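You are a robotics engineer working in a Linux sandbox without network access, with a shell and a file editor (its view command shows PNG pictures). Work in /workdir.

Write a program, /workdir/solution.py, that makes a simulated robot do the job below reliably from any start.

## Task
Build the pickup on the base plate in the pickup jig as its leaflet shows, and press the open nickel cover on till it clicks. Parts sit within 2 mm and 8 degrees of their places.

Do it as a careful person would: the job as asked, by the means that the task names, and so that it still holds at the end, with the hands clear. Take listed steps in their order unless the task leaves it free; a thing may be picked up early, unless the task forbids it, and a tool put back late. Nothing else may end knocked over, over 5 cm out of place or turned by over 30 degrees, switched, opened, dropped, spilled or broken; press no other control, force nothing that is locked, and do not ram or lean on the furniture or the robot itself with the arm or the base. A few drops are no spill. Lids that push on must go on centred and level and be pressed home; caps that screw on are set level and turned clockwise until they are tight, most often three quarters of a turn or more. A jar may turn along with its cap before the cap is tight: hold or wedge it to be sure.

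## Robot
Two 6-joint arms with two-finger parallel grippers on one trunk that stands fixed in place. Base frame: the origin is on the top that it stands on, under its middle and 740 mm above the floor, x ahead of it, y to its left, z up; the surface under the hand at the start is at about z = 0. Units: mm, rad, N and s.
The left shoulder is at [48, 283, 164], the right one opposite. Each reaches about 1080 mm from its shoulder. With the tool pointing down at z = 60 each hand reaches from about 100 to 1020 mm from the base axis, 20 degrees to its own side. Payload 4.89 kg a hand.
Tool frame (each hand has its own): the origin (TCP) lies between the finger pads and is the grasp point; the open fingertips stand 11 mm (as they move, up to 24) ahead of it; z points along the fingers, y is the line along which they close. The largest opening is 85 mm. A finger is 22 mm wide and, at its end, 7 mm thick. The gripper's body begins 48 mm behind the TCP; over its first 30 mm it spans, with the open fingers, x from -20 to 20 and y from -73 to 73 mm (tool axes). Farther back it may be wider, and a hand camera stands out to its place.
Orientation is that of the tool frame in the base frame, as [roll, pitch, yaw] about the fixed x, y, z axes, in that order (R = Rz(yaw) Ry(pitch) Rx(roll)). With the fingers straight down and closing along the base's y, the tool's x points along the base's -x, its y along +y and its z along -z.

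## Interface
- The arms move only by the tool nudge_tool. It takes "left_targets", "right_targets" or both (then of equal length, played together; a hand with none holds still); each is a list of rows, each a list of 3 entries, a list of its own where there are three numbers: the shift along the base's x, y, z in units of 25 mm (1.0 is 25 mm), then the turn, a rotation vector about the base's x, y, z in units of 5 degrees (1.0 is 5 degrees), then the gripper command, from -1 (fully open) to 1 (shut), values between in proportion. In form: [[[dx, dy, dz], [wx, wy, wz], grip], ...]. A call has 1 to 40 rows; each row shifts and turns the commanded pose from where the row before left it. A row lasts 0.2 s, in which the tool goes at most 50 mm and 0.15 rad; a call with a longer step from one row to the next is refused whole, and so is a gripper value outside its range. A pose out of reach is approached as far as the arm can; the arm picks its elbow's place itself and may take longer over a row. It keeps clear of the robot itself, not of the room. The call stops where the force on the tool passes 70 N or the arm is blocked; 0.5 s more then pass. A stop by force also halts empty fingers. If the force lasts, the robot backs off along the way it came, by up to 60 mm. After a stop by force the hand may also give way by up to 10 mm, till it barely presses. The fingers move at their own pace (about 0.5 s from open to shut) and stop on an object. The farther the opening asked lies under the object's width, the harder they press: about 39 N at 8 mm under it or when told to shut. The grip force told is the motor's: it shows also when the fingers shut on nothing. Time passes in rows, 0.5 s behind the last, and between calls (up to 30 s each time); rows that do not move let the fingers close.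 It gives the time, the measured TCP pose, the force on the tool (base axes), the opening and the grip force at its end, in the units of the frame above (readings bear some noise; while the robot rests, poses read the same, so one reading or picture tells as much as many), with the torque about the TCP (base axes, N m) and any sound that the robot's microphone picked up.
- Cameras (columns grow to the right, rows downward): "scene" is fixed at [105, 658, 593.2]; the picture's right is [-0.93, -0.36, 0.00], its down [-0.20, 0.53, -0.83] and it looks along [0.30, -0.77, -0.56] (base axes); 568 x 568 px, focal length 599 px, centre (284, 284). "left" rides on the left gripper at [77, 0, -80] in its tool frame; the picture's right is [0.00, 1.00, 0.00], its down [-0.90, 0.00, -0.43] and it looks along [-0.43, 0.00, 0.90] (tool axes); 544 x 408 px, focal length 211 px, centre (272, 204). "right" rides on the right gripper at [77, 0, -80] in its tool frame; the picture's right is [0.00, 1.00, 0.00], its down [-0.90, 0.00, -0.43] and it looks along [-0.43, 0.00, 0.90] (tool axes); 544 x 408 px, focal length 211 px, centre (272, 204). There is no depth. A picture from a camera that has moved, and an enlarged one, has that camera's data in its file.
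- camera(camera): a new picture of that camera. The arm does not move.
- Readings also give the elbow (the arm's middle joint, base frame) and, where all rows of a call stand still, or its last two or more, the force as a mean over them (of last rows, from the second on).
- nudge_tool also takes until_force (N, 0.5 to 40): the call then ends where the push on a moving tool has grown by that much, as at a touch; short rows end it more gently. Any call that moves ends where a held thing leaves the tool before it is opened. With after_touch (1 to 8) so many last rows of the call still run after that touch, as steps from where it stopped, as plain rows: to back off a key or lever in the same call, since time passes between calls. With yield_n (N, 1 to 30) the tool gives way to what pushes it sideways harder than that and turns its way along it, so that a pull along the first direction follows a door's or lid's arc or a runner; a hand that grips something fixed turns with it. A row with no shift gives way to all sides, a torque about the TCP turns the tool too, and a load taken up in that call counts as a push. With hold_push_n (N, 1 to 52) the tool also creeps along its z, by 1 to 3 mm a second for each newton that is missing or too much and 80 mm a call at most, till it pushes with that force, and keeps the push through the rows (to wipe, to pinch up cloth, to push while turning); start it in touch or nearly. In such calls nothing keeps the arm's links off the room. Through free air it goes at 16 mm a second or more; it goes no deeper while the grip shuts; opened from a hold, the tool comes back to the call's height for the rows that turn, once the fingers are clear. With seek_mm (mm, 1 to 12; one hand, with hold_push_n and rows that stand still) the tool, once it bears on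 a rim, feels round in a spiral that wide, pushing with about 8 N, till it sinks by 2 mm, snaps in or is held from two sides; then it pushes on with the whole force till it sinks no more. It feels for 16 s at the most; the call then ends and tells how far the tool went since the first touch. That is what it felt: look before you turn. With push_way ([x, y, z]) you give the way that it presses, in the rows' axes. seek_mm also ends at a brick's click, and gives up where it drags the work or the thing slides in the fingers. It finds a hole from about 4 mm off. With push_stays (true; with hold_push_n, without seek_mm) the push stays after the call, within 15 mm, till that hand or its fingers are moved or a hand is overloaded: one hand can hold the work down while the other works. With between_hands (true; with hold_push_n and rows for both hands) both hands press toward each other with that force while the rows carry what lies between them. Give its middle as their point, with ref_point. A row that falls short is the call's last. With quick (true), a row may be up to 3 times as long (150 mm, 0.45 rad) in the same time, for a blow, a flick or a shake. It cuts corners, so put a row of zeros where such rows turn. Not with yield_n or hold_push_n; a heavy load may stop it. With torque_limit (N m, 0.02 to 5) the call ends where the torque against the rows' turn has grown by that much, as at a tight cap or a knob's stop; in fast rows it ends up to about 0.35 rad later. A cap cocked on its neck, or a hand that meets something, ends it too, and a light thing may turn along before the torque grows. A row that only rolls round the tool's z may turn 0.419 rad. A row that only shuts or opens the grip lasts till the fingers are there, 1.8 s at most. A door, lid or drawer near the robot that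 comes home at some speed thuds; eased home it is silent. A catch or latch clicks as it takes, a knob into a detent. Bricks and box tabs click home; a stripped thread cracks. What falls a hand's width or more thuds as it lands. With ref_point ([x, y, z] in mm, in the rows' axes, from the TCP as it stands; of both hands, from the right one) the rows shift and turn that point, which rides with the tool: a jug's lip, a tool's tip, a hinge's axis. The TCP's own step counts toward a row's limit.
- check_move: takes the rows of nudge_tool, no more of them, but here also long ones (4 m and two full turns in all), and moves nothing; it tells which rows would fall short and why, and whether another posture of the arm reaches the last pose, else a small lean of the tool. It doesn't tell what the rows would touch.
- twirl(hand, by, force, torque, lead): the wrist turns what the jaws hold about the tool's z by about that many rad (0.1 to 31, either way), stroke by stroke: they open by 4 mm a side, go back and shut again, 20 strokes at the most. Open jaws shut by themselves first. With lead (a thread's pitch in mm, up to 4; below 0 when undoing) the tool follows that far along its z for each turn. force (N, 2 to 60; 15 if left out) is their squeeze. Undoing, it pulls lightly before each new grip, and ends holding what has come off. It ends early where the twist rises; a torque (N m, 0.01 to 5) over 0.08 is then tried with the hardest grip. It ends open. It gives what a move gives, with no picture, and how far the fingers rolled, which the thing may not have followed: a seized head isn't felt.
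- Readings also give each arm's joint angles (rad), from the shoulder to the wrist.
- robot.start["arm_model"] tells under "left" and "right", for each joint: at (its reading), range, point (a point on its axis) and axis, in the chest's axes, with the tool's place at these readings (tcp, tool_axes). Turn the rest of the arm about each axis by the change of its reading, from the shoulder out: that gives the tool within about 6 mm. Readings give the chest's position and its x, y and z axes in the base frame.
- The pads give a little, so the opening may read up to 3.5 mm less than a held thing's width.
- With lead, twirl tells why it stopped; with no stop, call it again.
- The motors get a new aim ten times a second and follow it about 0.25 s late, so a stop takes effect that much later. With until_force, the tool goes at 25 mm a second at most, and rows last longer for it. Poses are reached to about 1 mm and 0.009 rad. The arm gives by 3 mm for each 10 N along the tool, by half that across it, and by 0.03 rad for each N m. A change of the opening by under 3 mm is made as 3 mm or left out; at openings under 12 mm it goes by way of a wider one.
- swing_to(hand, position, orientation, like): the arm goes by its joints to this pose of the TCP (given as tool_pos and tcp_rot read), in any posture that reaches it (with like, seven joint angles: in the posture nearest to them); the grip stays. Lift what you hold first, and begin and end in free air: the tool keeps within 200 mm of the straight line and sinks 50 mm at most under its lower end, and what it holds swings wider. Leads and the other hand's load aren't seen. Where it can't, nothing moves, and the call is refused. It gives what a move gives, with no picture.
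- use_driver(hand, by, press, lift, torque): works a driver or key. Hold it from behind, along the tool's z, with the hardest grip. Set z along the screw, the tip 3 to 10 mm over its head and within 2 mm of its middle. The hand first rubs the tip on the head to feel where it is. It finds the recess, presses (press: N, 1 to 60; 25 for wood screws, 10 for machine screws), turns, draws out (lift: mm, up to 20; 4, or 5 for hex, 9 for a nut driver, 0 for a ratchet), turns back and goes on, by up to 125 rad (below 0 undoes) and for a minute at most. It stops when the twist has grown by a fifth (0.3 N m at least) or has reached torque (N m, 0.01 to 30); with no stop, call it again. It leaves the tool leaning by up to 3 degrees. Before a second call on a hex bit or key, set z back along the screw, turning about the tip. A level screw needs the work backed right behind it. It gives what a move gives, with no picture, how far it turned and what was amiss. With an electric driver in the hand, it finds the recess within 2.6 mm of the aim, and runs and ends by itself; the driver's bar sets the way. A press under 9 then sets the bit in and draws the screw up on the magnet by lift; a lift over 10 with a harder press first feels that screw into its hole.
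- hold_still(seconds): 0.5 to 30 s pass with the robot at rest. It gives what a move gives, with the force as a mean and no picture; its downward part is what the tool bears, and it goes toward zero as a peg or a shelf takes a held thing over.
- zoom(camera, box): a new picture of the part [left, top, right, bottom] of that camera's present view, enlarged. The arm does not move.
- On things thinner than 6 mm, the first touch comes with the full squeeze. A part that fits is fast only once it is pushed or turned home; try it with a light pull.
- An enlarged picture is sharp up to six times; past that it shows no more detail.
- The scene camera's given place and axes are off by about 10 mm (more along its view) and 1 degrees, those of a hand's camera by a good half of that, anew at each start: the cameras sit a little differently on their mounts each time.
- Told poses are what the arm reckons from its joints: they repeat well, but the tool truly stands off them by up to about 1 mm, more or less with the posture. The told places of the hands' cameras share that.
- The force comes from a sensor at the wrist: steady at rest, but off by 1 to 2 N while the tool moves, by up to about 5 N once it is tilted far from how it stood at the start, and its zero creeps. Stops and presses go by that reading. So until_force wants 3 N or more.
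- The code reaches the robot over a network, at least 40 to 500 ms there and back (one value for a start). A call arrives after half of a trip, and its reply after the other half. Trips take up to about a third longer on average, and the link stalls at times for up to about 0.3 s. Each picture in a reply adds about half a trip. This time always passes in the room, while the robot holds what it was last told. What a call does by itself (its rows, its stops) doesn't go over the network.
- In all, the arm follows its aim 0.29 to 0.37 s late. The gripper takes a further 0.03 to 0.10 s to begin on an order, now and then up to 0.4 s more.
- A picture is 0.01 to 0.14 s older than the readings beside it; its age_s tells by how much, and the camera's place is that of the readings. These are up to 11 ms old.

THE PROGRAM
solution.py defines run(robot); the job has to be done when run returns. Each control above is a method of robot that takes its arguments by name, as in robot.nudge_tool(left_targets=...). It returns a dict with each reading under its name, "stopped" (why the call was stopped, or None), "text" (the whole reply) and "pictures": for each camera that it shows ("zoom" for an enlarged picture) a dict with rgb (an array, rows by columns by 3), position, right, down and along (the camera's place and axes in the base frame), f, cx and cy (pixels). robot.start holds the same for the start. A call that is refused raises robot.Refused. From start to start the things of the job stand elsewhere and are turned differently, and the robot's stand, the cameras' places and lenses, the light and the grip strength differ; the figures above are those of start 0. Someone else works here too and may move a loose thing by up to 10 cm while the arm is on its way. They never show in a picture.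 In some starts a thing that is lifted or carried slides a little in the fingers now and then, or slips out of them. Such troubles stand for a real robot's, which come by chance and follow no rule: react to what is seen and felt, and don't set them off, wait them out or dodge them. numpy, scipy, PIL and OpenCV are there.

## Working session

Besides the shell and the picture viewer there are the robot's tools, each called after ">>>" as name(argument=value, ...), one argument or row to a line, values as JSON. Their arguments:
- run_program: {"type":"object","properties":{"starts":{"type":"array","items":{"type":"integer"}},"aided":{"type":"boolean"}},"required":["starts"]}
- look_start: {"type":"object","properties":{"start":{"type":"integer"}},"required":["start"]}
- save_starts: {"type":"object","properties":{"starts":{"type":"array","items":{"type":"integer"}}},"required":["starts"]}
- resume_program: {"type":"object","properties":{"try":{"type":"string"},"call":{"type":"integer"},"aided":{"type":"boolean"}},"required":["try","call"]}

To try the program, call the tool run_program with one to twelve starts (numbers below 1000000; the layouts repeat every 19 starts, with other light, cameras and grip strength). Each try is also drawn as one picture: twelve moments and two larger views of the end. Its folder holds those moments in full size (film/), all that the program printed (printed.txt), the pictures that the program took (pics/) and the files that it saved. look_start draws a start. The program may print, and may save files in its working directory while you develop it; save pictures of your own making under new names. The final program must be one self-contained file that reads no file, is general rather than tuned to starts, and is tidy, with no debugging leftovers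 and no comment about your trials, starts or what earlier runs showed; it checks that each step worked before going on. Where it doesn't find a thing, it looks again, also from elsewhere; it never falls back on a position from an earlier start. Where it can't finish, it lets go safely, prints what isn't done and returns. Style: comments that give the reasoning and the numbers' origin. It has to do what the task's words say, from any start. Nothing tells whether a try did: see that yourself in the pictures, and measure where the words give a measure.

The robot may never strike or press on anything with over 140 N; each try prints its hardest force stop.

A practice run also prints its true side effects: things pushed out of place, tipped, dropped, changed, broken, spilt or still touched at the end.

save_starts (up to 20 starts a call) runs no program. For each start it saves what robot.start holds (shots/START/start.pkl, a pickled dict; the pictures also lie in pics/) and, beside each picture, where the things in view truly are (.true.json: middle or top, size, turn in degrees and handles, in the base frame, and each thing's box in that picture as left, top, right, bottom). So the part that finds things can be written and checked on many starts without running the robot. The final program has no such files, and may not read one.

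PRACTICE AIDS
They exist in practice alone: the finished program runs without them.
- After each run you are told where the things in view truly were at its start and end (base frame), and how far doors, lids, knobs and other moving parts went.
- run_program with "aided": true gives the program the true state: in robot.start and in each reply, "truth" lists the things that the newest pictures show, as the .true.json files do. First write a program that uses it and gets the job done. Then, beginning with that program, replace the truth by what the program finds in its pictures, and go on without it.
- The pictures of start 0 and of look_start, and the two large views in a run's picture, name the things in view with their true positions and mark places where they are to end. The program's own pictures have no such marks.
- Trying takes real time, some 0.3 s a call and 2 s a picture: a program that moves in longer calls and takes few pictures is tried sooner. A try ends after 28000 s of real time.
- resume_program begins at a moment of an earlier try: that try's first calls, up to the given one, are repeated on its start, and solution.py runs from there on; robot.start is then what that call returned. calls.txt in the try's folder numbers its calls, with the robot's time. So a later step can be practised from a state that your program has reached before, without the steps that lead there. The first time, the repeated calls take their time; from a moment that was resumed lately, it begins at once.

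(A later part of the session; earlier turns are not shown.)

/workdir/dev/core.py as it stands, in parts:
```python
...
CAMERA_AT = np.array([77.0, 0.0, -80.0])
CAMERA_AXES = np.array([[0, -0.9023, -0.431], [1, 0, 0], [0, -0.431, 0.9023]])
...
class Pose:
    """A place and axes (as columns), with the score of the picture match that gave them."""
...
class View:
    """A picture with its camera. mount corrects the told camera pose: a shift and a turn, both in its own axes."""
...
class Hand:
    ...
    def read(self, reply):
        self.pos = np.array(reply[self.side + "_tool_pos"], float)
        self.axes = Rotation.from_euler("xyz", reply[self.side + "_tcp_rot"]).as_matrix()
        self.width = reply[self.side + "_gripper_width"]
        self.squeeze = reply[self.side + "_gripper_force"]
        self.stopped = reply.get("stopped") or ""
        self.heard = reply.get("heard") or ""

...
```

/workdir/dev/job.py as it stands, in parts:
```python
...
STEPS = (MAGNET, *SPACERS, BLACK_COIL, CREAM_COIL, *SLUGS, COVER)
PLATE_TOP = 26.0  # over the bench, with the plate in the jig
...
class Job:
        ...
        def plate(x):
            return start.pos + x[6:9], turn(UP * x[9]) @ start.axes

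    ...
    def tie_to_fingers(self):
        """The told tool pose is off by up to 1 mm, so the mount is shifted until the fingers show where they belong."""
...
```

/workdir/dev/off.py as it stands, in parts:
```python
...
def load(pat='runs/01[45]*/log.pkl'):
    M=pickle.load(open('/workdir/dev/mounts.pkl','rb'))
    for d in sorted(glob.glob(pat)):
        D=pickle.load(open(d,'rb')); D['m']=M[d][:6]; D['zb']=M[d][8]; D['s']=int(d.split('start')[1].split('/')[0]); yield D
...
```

>>> run_program(
  starts=[159,160,161,162,163,164,165,166,167,168,169,170],
)

```text
start 159: the program ran to its end; ended at 733 s after 548 calls; force stops 0; side effects: none; picture: runs/055_start159/film.png
truly, at the start (base frame, mm): bar magnet middle [273.0, 99.0, 16.0], turned -81.0 degrees; maple spacer middle [228.0, 100.0, 16.0], turned -90.0 degrees; maple spacer middle [312.0, 100.0, 16.0], turned -90.0 degrees; cream slug coil middle [127.0, -129.0, 6.0], turned 11.0 degrees; black screw coil middle [399.0, -35.0, 6.0], turned -109.0 degrees; pole slug middle [384.0, -102.0, 7.0], turned -155.0 degrees; pole slug middle [378.0, -126.0, 7.0], turned 173.0 degrees; pole slug middle [419.0, 25.0, 7.0], turned 6.0 degrees; pole slug middle [440.0, -128.0, 7.0], turned -3.0 degrees; pole slug middle [415.0, -195.0, 7.0], turned -147.0 degrees; open nickel cover middle [160.0, 27.0, 9.0], turned 12.0 degrees; pickup leaflet middle [579.0, -50.0, 133.0], turned -90.0 degrees; resonator leaflet middle [579.0, -650.0, 133.0], turned -90.0 degrees; brass thumb screw middle [270.0, -497.0, 62.0], turned -90.0 degrees; brass tuner washer middle [350.0, 290.0, 15.0], turned -90.0 degrees; cover plate middle [270.0, -570.0, 66.0], turned -90.0 degrees
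truly, at the end (base frame, mm): bar magnet middle [286.0, -50.0, 28.0], turned -90.0 degrees; maple spacer middle [272.0, -53.0, 28.0], turned 90.0 degrees; maple spacer middle [298.0, -52.0, 28.0], turned 90.0 degrees; cream slug coil middle [276.0, -51.0, 35.0], turned 90.0 degrees; black screw coil middle [295.0, -51.0, 35.0], turned -90.0 degrees; pole slug middle [276.0, -56.0, 38.0], turned -163.0 degrees; pole slug middle [276.0, -36.0, 38.0], turned -169.0 degrees; pole slug middle [276.0, -76.0, 38.0], turned 148.0 degrees; pole slug middle [276.0, -26.0, 38.0], turned 12.0 degrees; pole slug middle [276.0, -46.0, 38.0], turned -6.0 degrees; pole slug middle [276.0, -66.0, 38.0], turned -145.0 degrees; open nickel cover middle [285.0, -50.0, 35.0], turned 90.0 degrees; pickup base plate middle [291.0, -63.0, 24.0], turned -90.0 degrees; pickup leaflet middle [579.0, -50.0, 133.0], turned -90.0 degrees; ukulele tuner middle [269.0, 268.0, 21.0], turned -90.0 degrees; tuner nut middle [200.0, 268.0, 3.0], turned -90.0 degrees

start 160: the program ran to its end; ended at 1158 s after 800 calls; force stops 0; side effects: none; picture: runs/055_start160/film.png
truly, at the start (base frame, mm): bar magnet middle [307.0, 52.0, 16.0], turned -90.0 degrees; maple spacer middle [278.0, 50.0, 16.0], turned -90.0 degrees; maple spacer middle [362.0, 50.0, 16.0], turned -90.0 degrees; cream slug coil middle [460.0, -30.0, 6.0], turned 147.0 degrees; black screw coil middle [473.0, -241.0, 6.0], turned -133.0 degrees; pole slug middle [256.0, -135.0, 7.0], turned 93.0 degrees; pole slug middle [309.0, -21.0, 2.0], turned 177.0 degrees; pole slug middle [244.0, -169.0, 7.0], turned 51.0 degrees; pole slug middle [402.0, 13.0, 7.0], turned 135.0 degrees; pole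 slug middle [389.0, -200.0, 7.0], turned 69.0 degrees; open nickel cover middle [446.0, -113.0, 9.0], turned 67.0 degrees; pickup leaflet middle [629.0, -100.0, 133.0], turned -90.0 degrees; resonator leaflet middle [629.0, -700.0, 133.0], turned -90.0 degrees; brass tuner washer middle [400.0, 240.0, 15.0], turned -90.0 degrees; brass tuner washer middle [400.0, 280.0, 15.0], turned -90.0 degrees; brass tuner washer middle [400.0, 320.0, 15.0], turned -90.0 degrees
truly, at the end (base frame, mm): bar magnet middle [337.0, -101.0, 28.0], turned -90.0 degrees; maple spacer middle [348.0, -100.0, 28.0], turned -89.0 degrees; maple spacer middle [323.0, -101.0, 28.0], turned -89.0 degrees; cream slug coil middle [327.0, -101.0, 35.0], turned 90.0 degrees; black screw coil middle [345.0, -101.0, 35.0], turned -90.0 degrees; pole slug middle [327.0, -76.0, 38.0], turned -135.0 degrees; pole slug middle [326.0, -127.0, 38.0], turned 102.0 degrees; pole slug middle [326.0, -86.0, 38.0], turned 30.0 degrees; pole slug middle [327.0, -96.0, 38.0], turned 48.0 degrees; pole slug middle [326.0, -116.0, 38.0], turned 105.0 degrees; pole slug middle [326.0, -106.0, 38.0], turned 70.0 degrees; open nickel cover middle [335.0, -101.0, 35.0], turned 90.0 degrees; pickup base plate middle [341.0, -114.0, 24.0], turned -90.0 degrees; pickup leaflet middle [629.0, -100.0, 133.0], turned -90.0 degrees; ukulele tuner middle [319.0, 218.0, 21.0], turned -90.0 degrees; brass tuner washer middle [400.0, 240.0, 15.0], turned -90.0 degrees

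start 161: the program ran to its end; ended at 11115 s after 6831 calls; force stops 0; side effects: none; picture: runs/055_start161/film.png
truly, at the start (base frame, mm): bar magnet middle [270.0, 200.0, 16.0], turned -90.0 degrees; maple spacer middle [228.0, 200.0, 16.0], turned -90.0 degrees; maple spacer middle [312.0, 200.0, 16.0], turned -90.0 degrees; cream slug coil middle [97.0, 78.0, 6.0], turned 132.0 degrees; black screw coil middle [392.0, 205.0, 6.0], turned 176.0 degrees; pole slug middle [433.0, -7.0, 7.0], turned -136.0 degrees; open nickel cover middle [293.0, 310.0, 9.0], turned -8.0 degrees; pickup leaflet middle [579.0, 50.0, 133.0], turned -90.0 degrees; tuner leaflet middle [579.0, 660.0, 133.0], turned -90.0 degrees; white bone nut middle [415.0, 525.0, 5.0], turned -90.0 degrees; pickup base plate middle [291.0, 37.0, 24.0], turned -90.0 degrees; ukulele tuner middle [269.0, 368.0, 21.0], turned -90.0 degrees
truly, at the end (base frame, mm): bar magnet middle [285.0, 49.0, 28.0], turned -89.0 degrees; maple spacer middle [298.0, 49.0, 28.0], turned -90.0 degrees; maple spacer middle [272.0, 50.0, 28.0], turned -90.0 degrees; cream slug coil middle [276.0, 49.0, 35.0], turned 90.0 degrees; black screw coil middle [294.0, 49.0, 35.0], turned 90.0 degrees; pole slug middle [277.0, 54.0, 38.0], turned -135.0 degrees; pole slug middle [276.0, 63.0, 38.0], turned 175.0 degrees; pole slug middle [276.0, 23.0, 38.0], turned -114.0 degrees; pole slug middle [277.0, 43.0, 38.0], turned -136.0 degrees; pole slug middle [276.0, 33.0, 38.0], turned 161.0 degrees; open nickel cover middle [293.0, 310.0, 9.0], turned -8.0 degrees; pickup base plate middle [291.0, 36.0, 24.0], turned -90.0 degrees; pickup leaflet middle [579.0, 50.0, 133.0], turned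 -90.0 degrees; ukulele tuner middle [269.0, 368.0, 21.0], turned -90.0 degrees; brass tuner washer middle [350.0, 390.0, 15.0], turned -90.0 degrees; tuner nut middle [200.0, 368.0, 3.0], turned -90.0 degrees
Stopped: the slug could not be put in its place. Not done: slug, cover, the cover's click.

start 162: the program ran to its end; ended at 951 s after 553 calls; force stops 0; side effects: none; picture: runs/055_start162/film.png
truly, at the start (base frame, mm): bar magnet middle [307.0, 144.0, 16.0], turned -84.0 degrees; maple spacer middle [278.0, 150.0, 16.0], turned -90.0 degrees; maple spacer middle [362.0, 150.0, 16.0], turned -90.0 degrees; cream slug coil middle [251.0, 2.0, 6.0], turned 109.0 degrees; black screw coil middle [460.0, 198.0, 6.0], turned 129.0 degrees; pole slug middle [430.0, -20.0, 7.0], turned -137.0 degrees; pole slug middle [431.0, 96.0, 7.0], turned 16.0 degrees; open nickel cover middle [170.0, -212.0, 9.0], turned -35.0 degrees; pickup leaflet middle [613.0, -21.0, 133.0], turned -90.0 degrees; brass tuner washer middle [400.0, 340.0, 15.0], turned -90.0 degrees; brass tuner washer middle [400.0, 380.0, 15.0], turned -90.0 degrees; brass tuner washer middle [400.0, 420.0, 15.0], turned -90.0 degrees; ukulele tuner middle [319.0, 318.0, 21.0], turned -90.0 degrees; brass tuner washer middle [400.0, 460.0, 15.0], turned -90.0 degrees; ukulele tuner middle [319.0, 368.0, 21.0], turned -90.0 degrees; white bone nut middle [465.0, 475.0, 5.0], turned -90.0 degrees
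truly, at the end (base frame, mm): bar magnet middle [336.0, -1.0, 28.0], turned -90.0 degrees; maple spacer middle [348.0, -2.0, 28.0], turned -90.0 degrees; maple spacer middle [324.0, -1.0, 28.0], turned -91.0 degrees; cream slug coil middle [327.0, -1.0, 35.0], turned 90.0 degrees; black screw coil middle [345.0, -1.0, 35.0], turned 90.0 degrees; pole slug middle [326.0, 24.0, 38.0], turned -154.0 degrees; pole slug middle [327.0, 14.0, 38.0], turned 106.0 degrees; pole slug middle [327.0, -16.0, 38.0], turned -119.0 degrees; pole slug middle [327.0, -6.0, 38.0], turned 124.0 degrees; pole slug middle [327.0, -26.0, 38.0], turned 93.0 degrees; pole slug middle [327.0, 4.0, 38.0], turned 15.0 degrees; open nickel cover middle [336.0, -1.0, 35.0], turned -90.0 degrees; pickup base plate middle [341.0, -14.0, 24.0], turned -90.0 degrees; pickup leaflet middle [613.0, -21.0, 133.0], turned -90.0 degrees; ukulele tuner middle [319.0, 318.0, 21.0], turned -90.0 degrees; tuner nut middle [250.0, 318.0, 3.0], turned -90.0 degrees

start 163: the program ran to its end; ended at 846 s after 538 calls; force stops 0; side effects: none; picture: runs/055_start163/film.png
truly, at the start (base frame, mm): bar magnet middle [313.0, 156.0, 16.0], turned -87.0 degrees; maple spacer middle [278.0, 150.0, 16.0], turned -90.0 degrees; maple spacer middle [362.0, 150.0, 16.0], turned -90.0 degrees; cream slug coil middle [503.0, 1.0, 6.0], turned 92.0 degrees; black screw coil middle [214.0, -184.0, 6.0], turned -157.0 degrees; open nickel cover middle [234.0, 20.0, 9.0], turned 80.0 degrees; pickup leaflet middle [629.0, 0.0, 133.0], turned -90.0 degrees; cracked bridge middle [355.0, -350.0, 8.0], turned -90.0 degrees; pickup base plate middle [341.0, -13.0, 24.0], turned -90.0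 degrees; brass tuner washer middle [400.0, 340.0, 15.0], turned -90.0 degrees; brass tuner washer middle [400.0, 380.0, 15.0], turned -90.0 degrees; cover plate middle [320.0, -520.0, 66.0], turned -90.0 degrees; ukulele tuner middle [319.0, 318.0, 21.0], turned -90.0 degrees; new bridge middle [320.0, -520.0, 58.0], turned -90.0 degrees; brass tuner washer middle [400.0, 420.0, 15.0], turned -90.0 degrees; ukulele tuner middle [319.0, 368.0, 21.0], turned -90.0 degrees
truly, at the end (base frame, mm): bar magnet middle [336.0, 0.0, 28.0], turned -90.0 degrees; maple spacer middle [348.0, -1.0, 28.0], turned -90.0 degrees; maple spacer middle [323.0, -1.0, 28.0], turned -91.0 degrees; cream slug coil middle [326.0, -1.0, 35.0], turned 90.0 degrees; black screw coil middle [345.0, -1.0, 35.0], turned -90.0 degrees; pole slug middle [326.0, -16.0, 38.0], turned 72.0 degrees; pole slug middle [326.0, -27.0, 38.0], turned 78.0 degrees; pole slug middle [326.0, -7.0, 38.0], turned -72.0 degrees; pole slug middle [327.0, 13.0, 38.0], turned -15.0 degrees; pole slug middle [327.0, 24.0, 38.0], turned 129.0 degrees; pole slug middle [326.0, 4.0, 38.0], turned -35.0 degrees; open nickel cover middle [335.0, -1.0, 35.0], turned 90.0 degrees; pickup base plate middle [341.0, -14.0, 24.0], turned -90.0 degrees; pickup leaflet middle [629.0, 0.0, 133.0], turned -90.0 degrees; ukulele tuner middle [319.0, 318.0, 21.0], turned -90.0 degrees; tuner nut middle [250.0, 318.0, 3.0], turned -90.0 degrees

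start 164: the program ran to its end; ended at 1261 s after 795 calls; force stops 0; side effects: none; picture: runs/055_start164/film.png
truly, at the start (base frame, mm): bar magnet middle [312.0, 141.0, 16.0], turned -90.0 degrees; maple spacer middle [278.0, 150.0, 16.0], turned -90.0 degrees; maple spacer middle [341.0, 150.0, 16.0], turned -88.0 degrees; cream slug coil middle [230.0, 173.0, 6.0], turned 78.0 degrees; black screw coil middle [184.0, 65.0, 6.0], turned 148.0 degrees; open nickel cover middle [447.0, 183.0, 9.0], turned 115.0 degrees; pickup leaflet middle [629.0, 0.0, 133.0], turned -90.0 degrees; brass tuner washer middle [400.0, 340.0, 15.0], turned -90.0 degrees; cracked bridge middle [355.0, -350.0, 8.0], turned -90.0 degrees; brass tuner washer middle [400.0, 380.0, 15.0], turned -90.0 degrees; pickup base plate middle [341.0, -13.0, 24.0], turned -90.0 degrees; brass thumb screw middle [320.0, -447.0, 62.0], turned -90.0 degrees; ukulele tuner middle [319.0, 318.0, 21.0], turned -90.0 degrees; brass tuner washer middle [400.0, 420.0, 15.0], turned -90.0 degrees; ukulele tuner middle [319.0, 368.0, 21.0], turned -90.0 degrees; brass tuner washer middle [400.0, 460.0, 15.0], turned -90.0 degrees
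truly, at the end (base frame, mm): bar magnet middle [336.0, -1.0, 28.0], turned -90.0 degrees; maple spacer middle [324.0, -2.0, 28.0], turned 91.0 degrees; maple spacer middle [349.0, 0.0, 28.0], turned -90.0 degrees; cream slug coil middle [327.0, -1.0, 35.0], turned 90.0 degrees; black screw coil middle [345.0, 0.0, 35.0], turned 90.0 degrees; pole slug middle [326.0, 4.0, 38.0], turned -28.0 degrees; pole slug middle [327.0, 14.0, 38.0], turned -29.0 degrees; pole slug middle [326.0, -16.0, 38.0], turned 62.0 degrees; pole slug middle [326.0, -25.0, 38.0], turned -11.0 degrees; pole slug middle [326.0, 24.0, 38.0], turned 102.0 degrees; pole slug middle [326.0, -6.0, 38.0], turned -141.0 degrees; open nickel cover middle [336.0, -1.0, 35.0], turned -90.0 degrees; pickup base plate middle [341.0, -14.0, 24.0], turned -90.0 degrees; pickup leaflet middle [629.0, 0.0, 133.0], turned -90.0 degrees; ukulele tuner middle [319.0, 318.0, 21.0], turned -90.0 degrees; tuner nut middle [250.0, 318.0, 3.0], turned -90.0 degrees

start 165: the program ran to its end; ended at 774 s after 537 calls; force stops 0; side effects: none; picture: runs/055_start165/film.png
truly, at the start (base frame, mm): bar magnet middle [310.0, 42.0, 16.0], turned -94.0 degrees; maple spacer middle [278.0, 50.0, 16.0], turned -90.0 degrees; maple spacer middle [362.0, 50.0, 16.0], turned -90.0 degrees; cream slug coil middle [440.0, -26.0, 6.0], turned -123.0 degrees; black screw coil middle [199.0, -197.0, 6.0], turned 85.0 degrees; pole slug middle [423.0, -199.0, 7.0], turned -180.0 degrees; pole slug middle [429.0, 97.0, 7.0], turned -114.0 degrees; pole slug middle [401.0, -106.0, 7.0], turned 96.0 degrees; pole slug middle [238.0, -179.0, 7.0], turned 41.0 degrees; pole slug middle [394.0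, -30.0, 7.0], turned 11.0 degrees; open nickel cover middle [436.0, -266.0, 9.0], turned 98.0 degrees; pickup leaflet middle [629.0, -100.0, 133.0], turned -90.0 degrees; brass tuner washer middle [400.0, 240.0, 15.0], turned -90.0 degrees; brass tuner washer middle [400.0, 280.0, 15.0], turned -90.0 degrees; brass tuner washer middle [400.0, 320.0, 15.0], turned -90.0 degrees; white bone nut middle [465.0, 375.0, 5.0], turned -90.0 degrees
truly, at the end (base frame, mm): bar magnet middle [336.0, -101.0, 28.0], turned 90.0 degrees; maple spacer middle [349.0, -101.0, 28.0], turned -90.0 degrees; maple spacer middle [322.0, -101.0, 28.0], turned -89.0 degrees; cream slug coil middle [326.0, -102.0, 35.0], turned -90.0 degrees; black screw coil middle [345.0, -101.0, 35.0], turned 90.0 degrees; pole slug middle [326.0, -117.0, 38.0], turned -179.0 degrees; pole slug middle [326.0, -97.0, 38.0], turned -112.0 degrees; pole slug middle [326.0, -127.0, 38.0], turned 104.0 degrees; pole slug middle [327.0, -86.0, 38.0], turned 43.0 degrees; pole slug middle [326.0, -107.0, 38.0], turned -51.0 degrees; pole slug middle [326.0, -76.0, 38.0], turned 11.0 degrees; open nickel cover middle [335.0, -101.0, 35.0], turned 90.0 degrees; pickup base plate middle [341.0, -114.0, 24.0], turned -90.0 degrees; pickup leaflet middle [629.0, -100.0, 133.0], turned -90.0 degrees; ukulele tuner middle [319.0, 218.0, 21.0], turned -90.0 degrees; brass tuner washer middle [400.0, 240.0, 15.0], turned -90.0 degrees

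start 166: the program ran to its end; ended at 834 s after 598 calls; force stops 0; side effects: none; picture: runs/055_start166/film.png
truly, at the start (base frame, mm): bar magnet middle [313.0, 152.0, 16.0], turned -79.0 degrees; maple spacer middle [278.0, 150.0, 16.0], turned -90.0 degrees; maple spacer middle [362.0, 150.0, 16.0], turned -90.0 degrees; cream slug coil middle [251.0, -110.0, 6.0], turned 62.0 degrees; black screw coil middle [185.0, 97.0, 6.0], turned -173.0 degrees; pole slug middle [403.0, -213.0, 7.0], turned -160.0 degrees; open nickel cover middle [473.0, -242.0, 9.0], turned -76.0 degrees; pickup leaflet middle [613.0, 88.0, 133.0], turned -85.0 degrees; resonator leaflet middle [629.0, -600.0, 133.0], turned -90.0 degrees; brass tuner washer middle [400.0, 340.0, 15.0], turned -90.0 degrees; pickup base plate middle [341.0, -13.0, 24.0], turned -90.0 degrees; brass thumb screw middle [320.0, -447.0, 62.0], turned -90.0 degrees; cracked bridge middle [355.0, -350.0, 8.0], turned -90.0 degrees; brass tuner washer middle [400.0, 380.0, 15.0], turned -90.0 degrees; cover plate middle [320.0, -520.0, 66.0], turned -90.0 degrees; ukulele tuner middle [319.0, 318.0, 21.0], turned -90.0 degrees
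truly, at the end (base frame, mm): bar magnet middle [336.0, -1.0, 28.0], turned -89.0 degrees; maple spacer middle [347.0, -1.0, 28.0], turned -89.0 degrees; maple spacer middle [323.0, -1.0, 28.0], turned -91.0 degrees; cream slug coil middle [326.0, -1.0, 35.0], turned 90.0 degrees; black screw coil middle [344.0, -1.0, 35.0], turned -90.0 degrees; pole slug middle [325.0, -26.0, 38.0], turned 134.0 degrees; pole slug middle [325.0, 24.0, 38.0], turned -99.0 degrees; pole slug middle [325.0, -16.0, 38.0], turned 71.0 degrees; pole slug middle [325.0, 5.0, 38.0], turned 111.0 degrees; pole slug middle [326.0, -6.0, 38.0], turned -161.0 degrees; pole slug middle [326.0, 15.0, 38.0], turned 16.0 degrees; open nickel cover middle [335.0, -1.0, 35.0], turned -90.0 degrees; pickup base plate middle [341.0, -14.0, 24.0], turned -90.0 degrees; pickup leaflet middle [613.0, 88.0, 133.0], turned -85.0 degrees; ukulele tuner middle [319.0, 318.0, 21.0], turned -90.0 degrees; tuner nut middle [250.0, 318.0, 3.0], turned -90.0 degrees

start 167: the program ran to its end; ended at 986 s after 748 calls; force stops 0; side effects: none; picture: runs/055_start167/film.png
truly, at the start (base frame, mm): bar magnet middle [322.0, 155.0, 16.0], turned -90.0 degrees; maple spacer middle [278.0, 150.0, 16.0], turned -90.0 degrees; maple spacer middle [362.0, 150.0, 16.0], turned -90.0 degrees; cream slug coil middle [405.0, 27.0, 6.0], turned -83.0 degrees; black screw coil middle [328.0, -263.0, 6.0], turned 146.0 degrees; pole slug middle [269.0, -76.0, 7.0], turned -82.0 degrees; pole slug middle [391.0, -154.0, 7.0], turned 27.0 degrees; open nickel cover middle [449.0, -63.0, 9.0], turned 41.0 degrees; pickup leaflet middle [624.0, -86.0, 133.0], turned -91.0 degrees; cracked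 bridge middle [355.0, -350.0, 8.0], turned -90.0 degrees; white bone nut middle [465.0, 475.0, 5.0], turned -90.0 degrees; pickup base plate middle [341.0, -13.0, 24.0], turned -90.0 degrees; brass thumb screw middle [320.0, -447.0, 62.0], turned -90.0 degrees; tuner leaflet middle [629.0, 610.0, 133.0], turned -90.0 degrees; ukulele tuner middle [319.0, 318.0, 21.0], turned -90.0 degrees; cover plate middle [320.0, -520.0, 66.0], turned -90.0 degrees
truly, at the end (base frame, mm): bar magnet middle [335.0, 0.0, 28.0], turned 91.0 degrees; maple spacer middle [322.0, 0.0, 28.0], turned -90.0 degrees; maple spacer middle [347.0, 0.0, 28.0], turned -90.0 degrees; cream slug coil middle [326.0, -1.0, 35.0], turned -90.0 degrees; black screw coil middle [344.0, 0.0, 35.0], turned 90.0 degrees; pole slug middle [326.0, 14.0, 38.0], turned 89.0 degrees; pole slug middle [326.0, -15.0, 38.0], turned -81.0 degrees; pole slug middle [326.0, 4.0, 38.0], turned -98.0 degrees; pole slug middle [325.0, -26.0, 38.0], turned 27.0 degrees; pole slug middle [326.0, -5.0, 38.0], turned -161.0 degrees; pole slug middle [325.0, 25.0, 38.0], turned -11.0 degrees; open nickel cover middle [335.0, 0.0, 35.0], turned 90.0 degrees; pickup base plate middle [341.0, -13.0, 24.0], turned -90.0 degrees; pickup leaflet middle [624.0, -86.0, 133.0], turned -91.0 degrees; ukulele tuner middle [319.0, 318.0, 21.0], turned -90.0 degrees; tuner nut middle [250.0, 318.0, 3.0], turned -90.0 degrees

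start 168: the program ran to its end; ended at 668 s after 503 calls; force stops 0; side effects: none; picture: runs/055_start168/film.png
truly, at the start (base frame, mm): bar magnet middle [322.0, 155.0, 16.0], turned -86.0 degrees; maple spacer middle [278.0, 150.0, 16.0], turned -90.0 degrees; maple spacer middle [362.0, 150.0, 16.0], turned -90.0 degrees; cream slug coil middle [233.0, 84.0, 6.0], turned 91.0 degrees; black screw coil middle [216.0, -101.0, 6.0], turned 44.0 degrees; pole slug middle [461.0, 109.0, 7.0], turned -17.0 degrees; pole slug middle [439.0, 172.0, 7.0], turned 179.0 degrees; open nickel cover middle [438.0, 59.0, 9.0], turned 171.0 degrees; pickup leaflet middle [629.0, 0.0, 133.0], turned -90.0 degrees; brass tuner washer middle [400.0, 340.0, 15.0], turned -90.0 degrees; brass tuner washer middle [400.0, 380.0, 15.0], turned -90.0 degrees; tuner leaflet middle [628.0, 610.0, 133.0], turned -90.0 degrees; white bone nut middle [465.0, 475.0, 5.0], turned -90.0 degrees; brass tuner washer middle [400.0, 420.0, 15.0], turned -90.0 degrees; pickup base plate middle [341.0, -13.0, 24.0], turned -90.0 degrees; brass tuner washer middle [400.0, 460.0, 15.0], turned -90.0 degrees
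truly, at the end (base frame, mm): bar magnet middle [336.0, -1.0, 28.0], turned -90.0 degrees; maple spacer middle [324.0, -2.0, 28.0], turned 91.0 degrees; maple spacer middle [349.0, -1.0, 28.0], turned -90.0 degrees; cream slug coil middle [326.0, -1.0, 35.0], turned 90.0 degrees; black screw coil middle [345.0, -1.0, 35.0], turned 90.0 degrees; pole slug middle [326.0, 14.0, 38.0], turned -9.0 degrees; pole slug middle [326.0, -6.0, 38.0], turned 164.0 degrees; pole slug middle [326.0, 4.0, 38.0], turned 8.0 degrees; pole slug middle [326.0, -16.0, 38.0], turned -98.0 degrees; pole slug middle [326.0, 24.0, 38.0], turned 75.0 degrees; pole slug middle [326.0, -26.0, 38.0], turned -138.0 degrees; open nickel cover middle [335.0, -1.0, 35.0], turned 90.0 degrees; pickup base plate middle [341.0, -14.0, 24.0], turned -90.0 degrees; pickup leaflet middle [629.0, 0.0, 133.0], turned -90.0 degrees; ukulele tuner middle [319.0, 318.0, 21.0], turned -90.0 degrees; tuner nut middle [250.0, 318.0, 3.0], turned -90.0 degrees

start 169: the program ran to its end; ended at 619 s after 495 calls; force stops 0; side effects: none; picture: runs/055_start169/film.png
truly, at the start (base frame, mm): bar magnet middle [260.0, 104.0, 16.0], turned -90.0 degrees; maple spacer middle [229.0, 100.0, 16.0], turned -89.0 degrees; maple spacer middle [312.0, 100.0, 16.0], turned -90.0 degrees; cream slug coil middle [382.0, 25.0, 6.0], turned 91.0 degrees; black screw coil middle [397.0, -122.0, 6.0], turned -66.0 degrees; pole slug middle [410.0, -57.0, 7.0], turned -130.0 degrees; pole slug middle [419.0, -35.0, 7.0], turned 166.0 degrees; open nickel cover middle [144.0, 23.0, 9.0], turned 62.0 degrees; pickup leaflet middle [568.0, -47.0, 133.0], turned -88.0 degrees; brass tuner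 washer middle [350.0, 290.0, 15.0], turned -90.0 degrees; brass tuner washer middle [350.0, 330.0, 15.0], turned -90.0 degrees; tuner leaflet middle [579.0, 560.0, 133.0], turned -90.0 degrees; cracked bridge middle [305.0, -400.0, 8.0], turned -90.0 degrees; white bone nut middle [415.0, 425.0, 5.0], turned -90.0 degrees; brass tuner washer middle [350.0, 370.0, 15.0], turned -90.0 degrees; pickup base plate middle [291.0, -63.0, 24.0], turned -90.0 degrees
truly, at the end (base frame, mm): bar magnet middle [285.0, -51.0, 28.0], turned -90.0 degrees; maple spacer middle [298.0, -53.0, 28.0], turned -90.0 degrees; maple spacer middle [273.0, -52.0, 28.0], turned -91.0 degrees; cream slug coil middle [276.0, -51.0, 35.0], turned 90.0 degrees; black screw coil middle [295.0, -51.0, 35.0], turned -90.0 degrees; pole slug middle [276.0, -77.0, 38.0], turned -124.0 degrees; pole slug middle [276.0, -67.0, 38.0], turned -136.0 degrees; pole slug middle [275.0, -37.0, 38.0], turned -143.0 degrees; pole slug middle [276.0, -56.0, 38.0], turned -113.0 degrees; pole slug middle [276.0, -47.0, 38.0], turned 165.0 degrees; pole slug middle [275.0, -26.0, 38.0], turned -14.0 degrees; open nickel cover middle [285.0, -51.0, 35.0], turned 91.0 degrees; pickup base plate middle [291.0, -64.0, 24.0], turned -90.0 degrees; pickup leaflet middle [568.0, -47.0, 133.0], turned -88.0 degrees; ukulele tuner middle [269.0, 268.0, 21.0], turned -90.0 degrees; tuner nut middle [200.0, 268.0, 3.0], turned -90.0 degrees

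start 170: the program ran to its end; ended at 1175 s after 739 calls; force stops 0; side effects: none; picture: runs/055_start170/film.png
truly, at the start (base frame, mm): bar magnet middle [327.0, 48.0, 16.0], turned -79.0 degrees; maple spacer middle [279.0, 52.0, 16.0], turned -89.0 degrees; maple spacer middle [362.0, 50.0, 16.0], turned -90.0 degrees; cream slug coil middle [478.0, -15.0, 6.0], turned -151.0 degrees; black screw coil middle [241.0, -98.0, 6.0], turned 21.0 degrees; pole slug middle [400.0, -22.0, 7.0], turned -73.0 degrees; pole slug middle [231.0, -29.0, 7.0], turned 105.0 degrees; pole slug middle [400.0, -211.0, 7.0], turned -148.0 degrees; open nickel cover middle [488.0, -145.0, 9.0], turned -78.0 degrees; pickup leaflet middle [629.0, -100.0, 133.0], turned -90.0 degrees; brass tuner washer middle [400.0, 240.0, 15.0], turned -90.0 degrees; brass tuner washer middle [400.0, 280.0, 15.0], turned -90.0 degrees; brass tuner washer middle [400.0, 320.0, 15.0], turned -90.0 degrees; white bone nut middle [465.0, 375.0, 5.0], turned -90.0 degrees; brass tuner washer middle [400.0, 360.0, 15.0], turned -90.0 degrees; ukulele tuner middle [319.0, 218.0, 21.0], turned -90.0 degrees
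truly, at the end (base frame, mm): bar magnet middle [337.0, -102.0, 28.0], turned -89.0 degrees; maple spacer middle [348.0, -101.0, 28.0], turned -91.0 degrees; maple spacer middle [323.0, -101.0, 28.0], turned -91.0 degrees; cream slug coil middle [327.0, -102.0, 35.0], turned -90.0 degrees; black screw coil middle [345.0, -101.0, 35.0], turned 90.0 degrees; pole slug middle [327.0, -116.0, 38.0], turned 114.0 degrees; pole slug middle [326.0, -96.0, 38.0], turned 169.0 degrees; pole slug middle [326.0, -86.0, 38.0], turned -57.0 degrees; pole slug middle [327.0, -126.0, 38.0], turned 10.0 degrees; pole slug middle [326.0, -77.0, 38.0], turned 104.0 degrees; pole slug middle [327.0, -106.0, 38.0], turned -147.0 degrees; open nickel cover middle [336.0, -101.0, 35.0], turned -90.0 degrees; pickup base plate middle [341.0, -114.0, 24.0], turned -90.0 degrees; pickup leaflet middle [629.0, -100.0, 133.0], turned -90.0 degrees; ukulele tuner middle [319.0, 218.0, 21.0], turned -90.0 degrees; tuner nut middle [250.0, 218.0, 3.0], turned -90.0 degrees
```

```bash
cd /workdir; ls runs/055_start161 | head; ls runs/055_start161/pics | wc -l; ls runs/055_start161/film; head -5 runs/055_start161/calls.txt; cat dev/off.py; cat dev/pv.py; cat dev/sp.py
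```

```text
calls.txt
film
film.png
pics
printed.txt
solution.py
6550
00_0s.png
01_177s.png
02_659s.png
03_1007s.png
04_1900s.png
05_2883s.png
06_3933s.png
07_5364s.png
08_7314s.png
09_8536s.png
10_9960s.png
11_11115s.png
1 3.0 s nudge_tool
2 5.7 s nudge_tool
3 5.9 s camera
4 6.9 s camera
5 7.9 s zoom
# offline helpers
import pickle,glob,sys,time,json
exec(open('/workdir/dev/core.py').read()); exec(open('/workdir/dev/vis.py').read())
np.set_printoptions(precision=2,suppress=True,linewidth=200)
def sheet(ims,nc,out='/workdir/pics/a.png',sc=1):
    h=max(i.shape[0] for i in ims);w=max(i.shape[1] for i in ims); W=np.zeros((h*((len(ims)+nc-1)//nc),w*nc,3),np.uint8)
    for k,i in enumerate(ims): W[h*(k//nc):h*(k//nc)+i.shape[0],w*(k%nc):w*(k%nc)+i.shape[1]]=i
    cv2.imwrite(out,cv2.resize(W,None,fx=sc,fy=sc,interpolation=cv2.INTER_AREA)[...,::-1])
def draw(v,E,sc=1,text='',im=None,col=(0,255,255)):
    im=cv2.resize(v.rgb,None,fx=sc,fy=sc,interpolation=cv2.INTER_CUBIC).copy() if im is None else im
    if E is not None:
      for u in v.project(E[:,:3]): cv2.circle(im,tuple(np.round(np.clip(((u+.5)*sc-.5),-999,9999)*8).astype(int)),7,col,-1,cv2.LINE_AA,3)
    cv2.putText(im,text,(4,16),0,.55,(0,255,0),1,cv2.LINE_AA); return im
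def load(pat='runs/01[45]*/log.pkl'):
    M=pickle.load(open('/workdir/dev/mounts.pkl','rb'))
    for d in sorted(glob.glob(pat)):
        D=pickle.load(open(d,'rb')); D['m']=M[d][:6]; D['zb']=M[d][8]; D['s']=int(d.split('start')[1].split('/')[0]); yield D
NAMES={'magnet':'bar magnet','spacer':'maple spacer','black coil':'black screw coil','cream coil':'cream slug coil','cover':'open nickel cover','slug':'pole slug'}
def truth(D,k):
    S=[]
    for t in D['truth']:
        if t['name']==NAMES[k] and all(np.linalg.norm(np.subtract(t['centre'],q['centre']))>5 for q in S): S.append(t)
    return S
def show(v,kind,p,sc=1,text='',im=None,col=(0,255,255)): return draw(v,placed(EDGES[kind](p.axes.T@(v.eye-p.pos)),p.pos,p.axes),sc,text,im,col)
class Run:
    def __init__(s,d):
        s.d='/workdir/runs/'+d; s.ev=pickle.load(open(s.d+'/ev.pkl','rb')); s.meta={e[1]:e[2] for e in s.ev if e[0]=='view'}
        s.log=open(s.d+'/log.txt').read().split('\n')
    def view(s,n):
        f=sorted((f for f in glob.glob(s.d+'/pics/*.png') if '/000_' not in f),key=lambda f:int(f.split('/')[-1].split('_')[0]))[sorted(s.meta).index(n)-len(s.meta)]; m=s.meta[n]
        v=View(dict(m,rgb=cv2.imread(f)[...,::-1].copy()),m['mount']); v.tool=m['tool']; v.n=n; return v
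    def pic(s,n,marks=True):
        v=s.view(n); im=draw(v,None,1,'%s:%d'%(s.d.split('/')[-1],n))
        for e in s.ev:
            if marks and e[0]=='fit' and n in e[1] and e[2] in EDGES: show(v,e[2],Pose(e[3],e[4]),1,'',im)
        return im
# pv.py ncols scale run:n,n,n ...   (prefix '-' on run for no marks)
import sys
exec(open('/workdir/dev/off.py').read())
ims=[]
for a in sys.argv[3:]:
    d,ns=a.split(':'); R=Run(d.lstrip('-')); ims+=[R.pic(int(n),d[0]!='-') for n in ns.split(',')]
sheet(ims,int(sys.argv[1]),sc=float(sys.argv[2]))
# sp.py run : the near side of the pickup, flattened at the plate's top, in each inspect view from the cream coil on
exec(open('/workdir/dev/off.py').read())
import re
R=Run(sys.argv[1]); ns=[int(re.search(r'V(\d+)',l)[1]) for l in R.log if re.search(r'inspect +-> V',l)]
st=[e for e in R.ev if e[0]=='state']
ims=[]
for n in ns[int(sys.argv[2]):]:
    s=[e for e in st if e[1]<=n][-1][2]; P=np.array([e for e in st if 4 in e[2]['todo']][-1][2]['plate'][0]); v=R.view(n)
    grid,flat,_=flatten(v,P+[-16,0,0],(8,40),0.11)
    im=np.clip((flat**2-8)*1.6,0,255).astype(np.uint8).copy()
    for u in (-20.58,-16.6): 
        r=int(round((u+16)/0.11+im.shape[0]//2)); im[r,:40]=(255,0,0); im[r,-40:]=(255,0,0)
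    cv2.putText(im,'%d todo %s'%(n,s['todo'][:1]),(4,14),0,.5,(0,255,0),1); ims.append(im)
sheet(ims,2)
```

View /workdir/runs/055_start161/film.png

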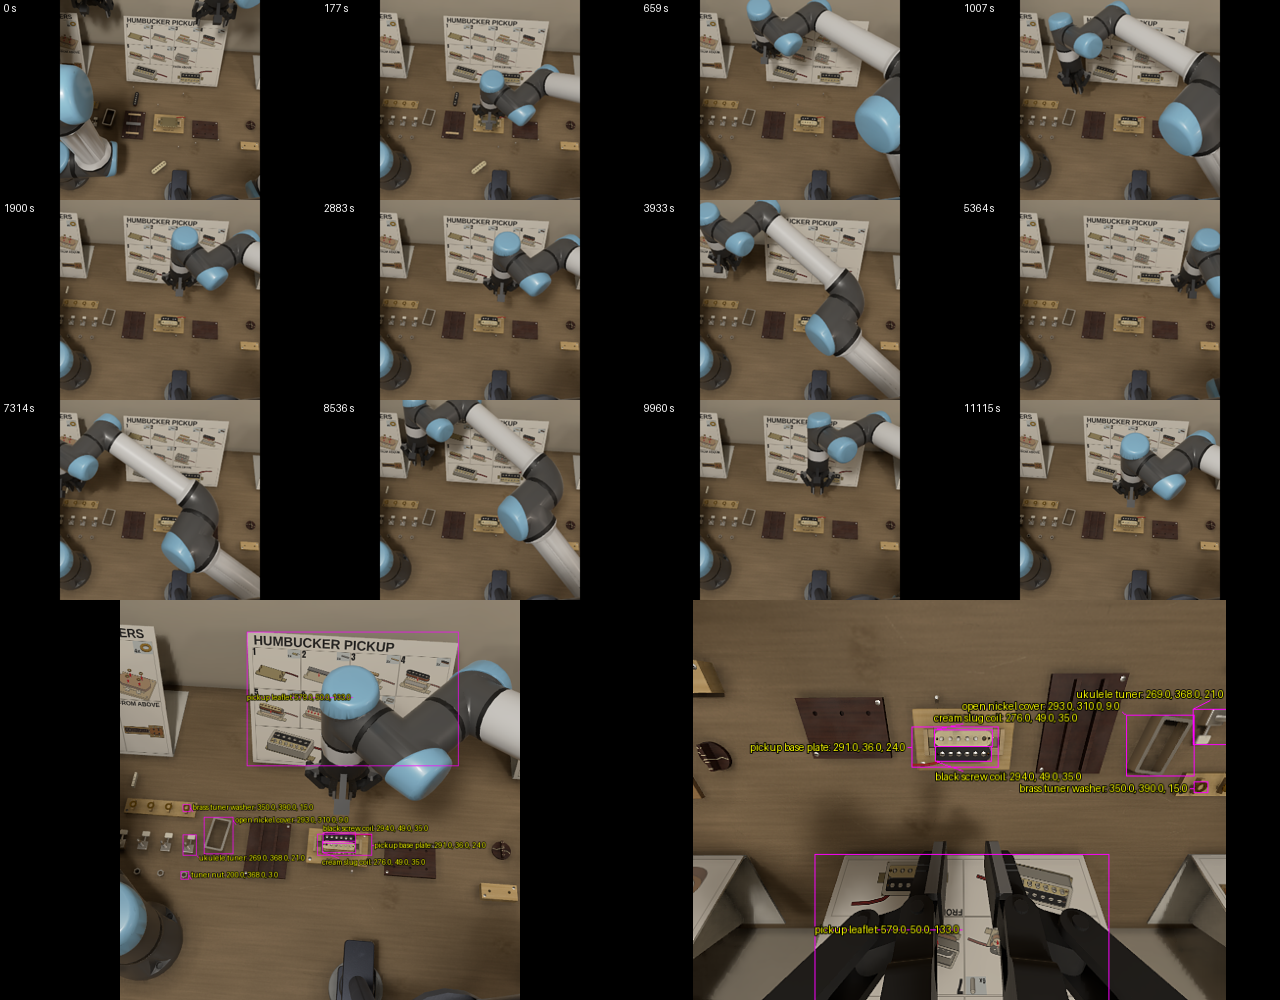

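```bash
cd /workdir && ls runs/055_start161/pics | sort -n | sed -n '1,8p;600,606p'; f=$(ls runs/055_start161/pics/*.json | sort -t/ -k4 -n | sed -n 400p); cat $f; python - <<'E'
import json,glob,numpy as np
fs=sorted(glob.glob('/workdir/runs/055_start161/pics/*.json'),key=lambda f:int(f.split('/')[-1].split('_')[0]))
print(len(fs))
E
sed -n '400,420p' runs/055_start161/calls.txt
```

```text
000_left.json
000_left.png
000_right.json
000_right.png
000_scene.json
000_scene.png
004_left.json
004_left.png
855_zoom.png
857_zoom.json
857_zoom.png
859_zoom.json
859_zoom.png
861_zoom.json
861_zoom.png
{"position": [294.6, 42.6, 259.8], "right": [0.0016, 1.0, 0.001], "down": [0.9025, -0.0018, 0.4308], "along": [0.4308, 0.0002, -0.9025], "f": 1058.6, "cx": 257.5, "cy": 705.4, "age_s": 0.034}3275
400 608.3 s nudge_tool
401 608.6 s zoom
402 612.4 s nudge_tool
403 612.6 s zoom
404 614.1 s nudge_tool
405 617.2 s nudge_tool
406 618.5 s nudge_tool
407 620.2 s nudge_tool
408 622.1 s nudge_tool
409 622.4 s check_move
410 624.9 s nudge_tool
411 625.1 s zoom
412 626.6 s nudge_tool
413 626.8 s zoom
414 627.2 s zoom
415 629.2 s nudge_tool
416 630.9 s nudge_tool
417 632.1 s nudge_tool
418 633.4 s nudge_tool
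419 636.6 s nudge_tool
420 637.9 s nudge_tool
```

```bash
cd /workdir && cat > dev/nl.py <<'E'
# nl.py run from to [maxz]: pictures of a run without logger: where each looked
import json,glob,sys,numpy as np
fs=sorted(glob.glob('/workdir/runs/%s/pics/*zoom.json'%sys.argv[1]),key=lambda f:int(f.split('/')[-1].split('_')[0]))
out=[]
for f in fs:
    n=int(f.split('/')[-1].split('_')[0])
    if not int(sys.argv[2])<=n<=int(sys.argv[3]): continue
    m=json.load(open(f)); p=np.array(m['position'])
    if len(sys.argv)>4 and p[2]>float(sys.argv[4]): continue
    d=np.array(m['along'])+np.array(m['right'])*(272-m['cx'])/m['f']+np.array(m['down'])*(204-m['cy'])/m['f']
    q=p+d*(12-p[2])/d[2]
    out.append('%d:z%d(%d,%d)'%(n,p[2],q[0],q[1]))
print(' '.join(out))
E
python dev/nl.py 055_start161 380 1500 200; echo; python dev/nl.py 055_start161 1500 7000 200 | cut -c1-2500
```

```text
447:z174(234,-158) 449:z127(236,-159) 458:z175(358,38) 460:z170(354,38) 461:z170(296,56) 471:z174(296,52) 493:z175(455,224) 495:z126(456,224) 503:z175(358,48) 505:z169(354,48) 506:z170(297,53) 516:z174(295,52) 525:z175(438,-3) 527:z127(441,-4) 535:z175(357,59) 537:z169(353,58) 538:z170(297,51) 547:z175(296,52) 556:z174(374,106) 558:z126(377,106) 566:z175(357,68) 568:z170(352,68) 569:z170(297,49) 581:z174(296,52) 754:z175(226,14) 759:z175(296,52) 770:z176(225,14) 775:z175(297,51) 1119:z156(222,414) 1124:z174(297,51)

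1526:z175(226,14) 1531:z176(296,51) 1852:z156(221,391) 1857:z175(296,51) 2264:z175(226,14) 2269:z175(296,51) 2724:z176(226,14) 2729:z176(296,51) 3191:z175(226,14) 3196:z175(296,50) 3653:z175(226,14) 3659:z175(296,50) 4124:z176(226,14) 4129:z176(296,51) 4594:z175(226,14) 4599:z175(296,50) 5068:z175(226,14) 5073:z175(296,51) 5526:z175(227,14) 5531:z175(296,50) 5984:z176(226,15) 5989:z175(296,51) 6453:z175(226,14) 6458:z175(296,50) 6927:z176(226,14) 6932:z173(296,51)
```

```bash
cd /workdir && python dev/nl.py 055_start161 581 800; python - <<'E'
import cv2,numpy as np
ims=[cv2.imread('/workdir/runs/055_start161/pics/%d_zoom.png'%n) for n in (754,770,1526,2264)]
cv2.imwrite('/workdir/pics/a.png',np.vstack([np.hstack(ims[:2]),np.hstack(ims[2:])]))
E
```

```text
581:z174(296,52) 583:z260(295,58) 585:z260(295,58) 587:z260(238,-54) 589:z259(237,-54) 591:z260(212,240) 593:z260(211,240) 595:z260(326,164) 597:z260(326,164) 599:z260(256,385) 602:z260(257,385) 604:z259(300,-149) 606:z260(301,-150) 608:z259(252,109) 610:z259(251,108) 612:z259(251,376) 614:z260(252,376) 616:z259(312,-3) 618:z259(313,-4) 620:z259(257,441) 622:z259(258,440) 624:z260(264,376) 626:z260(264,377) 628:z259(220,-319) 630:z259(215,-314) 633:z260(208,-63) 635:z259(212,-63) 637:z260(257,447) 639:z260(253,447) 641:z260(199,-256) 643:z260(200,-258) 645:z260(250,377) 647:z260(247,376) 649:z259(362,380) 651:z260(358,379) 654:z259(292,-305) 656:z260(289,-302) 658:z260(256,391) 660:z260(253,390) 662:z260(287,473) 664:z259(285,473) 666:z259(371,106) 668:z260(367,106) 670:z260(297,22) 672:z260(293,22) 674:z259(297,84) 676:z260(294,83) 678:z259(328,160) 680:z260(324,160) 683:z260(206,-69) 685:z260(209,-68) 687:z259(186,5) 689:z260(190,6) 691:z260(233,-159) 693:z260(236,-159) 695:z260(435,-10) 697:z260(432,-9) 699:z260(19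,27) 701:z260(23,29) 703:z259(313,-8) 705:z260(309,-8) 707:z258(237,-58) 709:z259(241,-57) 711:z260(216,242) 714:z259(220,243) 716:z260(327,320) 718:z260(324,319) 720:z260(294,69) 722:z259(291,69) 724:z258(454,224) 726:z261(451,224) 728:z359(412,-183) 730:z360(412,51) 732:z360(412,289) 734:z360(264,289) 736:z360(265,52) 738:z360(264,-184) 740:z360(115,-184) 742:z359(116,53) 744:z359(116,289) 746:z259(232,19) 748:z259(232,20) 754:z175(226,14) 759:z175(296,52) 761:z359(225,21) 763:z260(232,19) 765:z260(232,19) 770:z176(225,14) 775:z175(297,51) 777:z360(225,21) 779:z260(233,19) 781:z260(233,20) 783:z260(237,17) 785:z260(239,15) 787:z260(233,19) 789:z259(232,19) 791:z259(281,25) 794:z259(282,25) 796:z259(282,36) 798:z259(281,36) 800:z260(281,70)
```

View /workdir/pics/a.png

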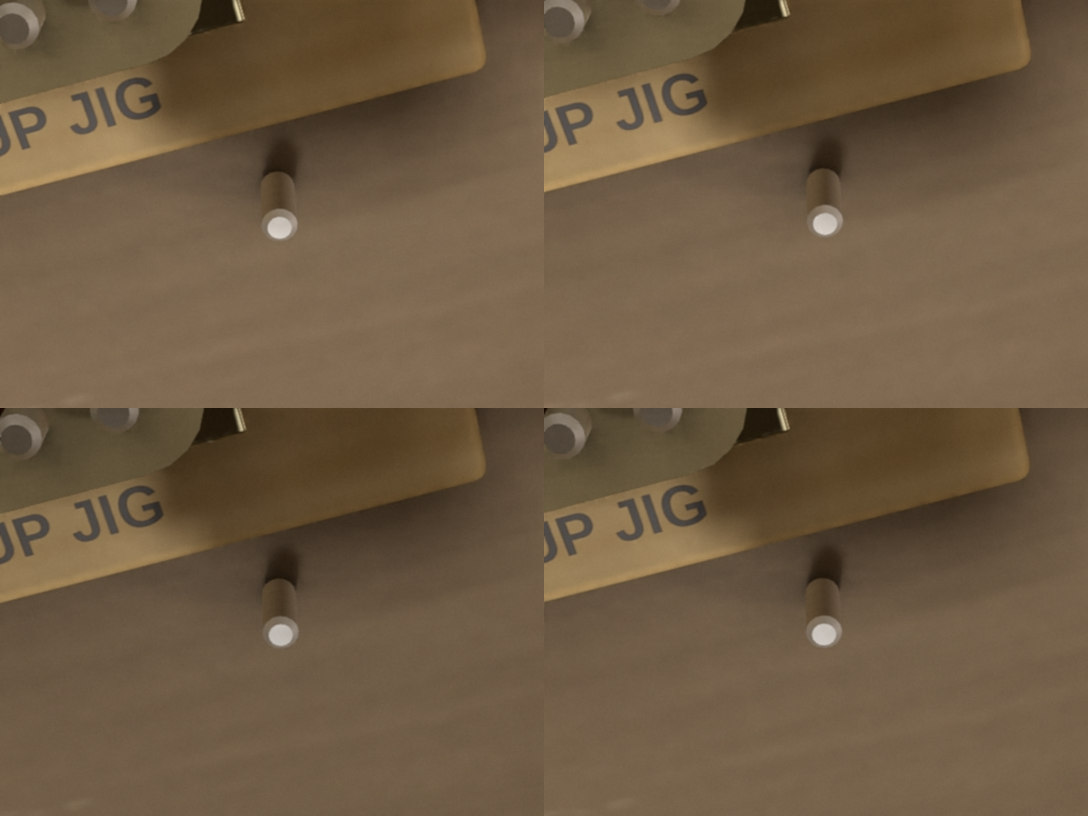

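```bash
cd /workdir && python dev/nl.py 055_start161 1 45; cat > dev/nol.py <<'E'
# offline helpers for runs without the logger: N=NoLog(run); N.calibrate(); N.view(n)
exec(open('/workdir/dev/off.py').read()); exec(open('/workdir/dev/job.py').read())
class FakeHand(Hand):
    def __init__(s,N,side,base): s.N=N; s.side=side; s.base=np.array(base,float); s.mount=np.zeros(6); s.width=20; s.queue=[]
    def open_to(s,w): s.width=w; s.sync()
    def overlook(s,*a): pass
    def reaches(s,*a): return True
    def sync(s):
        if s.queue:
            e,a=s.N.view(s.queue[0]).told; s.axes=a@CAMERA_AXES.T; s.pos=e-s.axes@CAMERA_AT; s.aim,s.aim_axes=s.pos,s.axes
    def move(s,*a,**k): s.sync(); return True
    def look(s,*a): return s.N.view(s.queue.pop(0),s.mount)
class NoLog:
    def __init__(s,d):
        s.d='/workdir/runs/'+d; s.ns=sorted(int(f.split('/')[-1].split('_')[0]) for f in glob.glob(s.d+'/pics/*zoom.json')); s.mount=np.zeros(6)
    def view(s,n,mount=None):
        m=json.load(open('%s/pics/%03d_zoom.json'%(s.d,n))); v=View(dict(m,rgb=cv2.imread('%s/pics/%03d_zoom.png'%(s.d,n))[...,::-1].copy()),s.mount if mount is None else mount); v.n=n; return v
    def calibrate(s,plate,side,base,first=1):
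        j=Job.__new__(Job); j.hand=h=FakeHand(s,side,base); h.queue=s.ns[first:]; h.sync(); j.plate=Pose(plate,np.eye(3))
        ok=j.calibrate(); p=j.plate.pos.copy(); ok2=j.tie_to_fingers(); s.mount=h.mount; j.bench=j.plate.pos[2]-PLATE_TOP
        j.to_do=list(STEPS); j.surveys=0; j.missed=[]; j.held=None; s.job=j
        print(ok,ok2,'mount',h.mount*[1,1,1,1e3,1e3,1e3],'plate',j.plate.pos,j.plate.score,'tie',j.plate.pos-p,'next',h.queue[0]); return j
E
python - <<'E'
import pickle,glob
f=glob.glob('/workdir/shots/*/start.pkl')[0]; s=pickle.load(open(f,'rb')); print(s['arm_model']['left']['point'][0],s['arm_model']['right']['point'][0])
E
```

```text
6:z479(289,55) 11:z340(283,58) 15:z235(289,51) 18:z165(286,52) 22:z165(298,52) 25:z190(288,52) 29:z155(296,46) 32:z156(297,59) 36:z160(286,32) 40:z160(278,62) 43:z160(269,44)
[60.0, 420.0, 0.0] [60.0, -420.0, 0.0]
```

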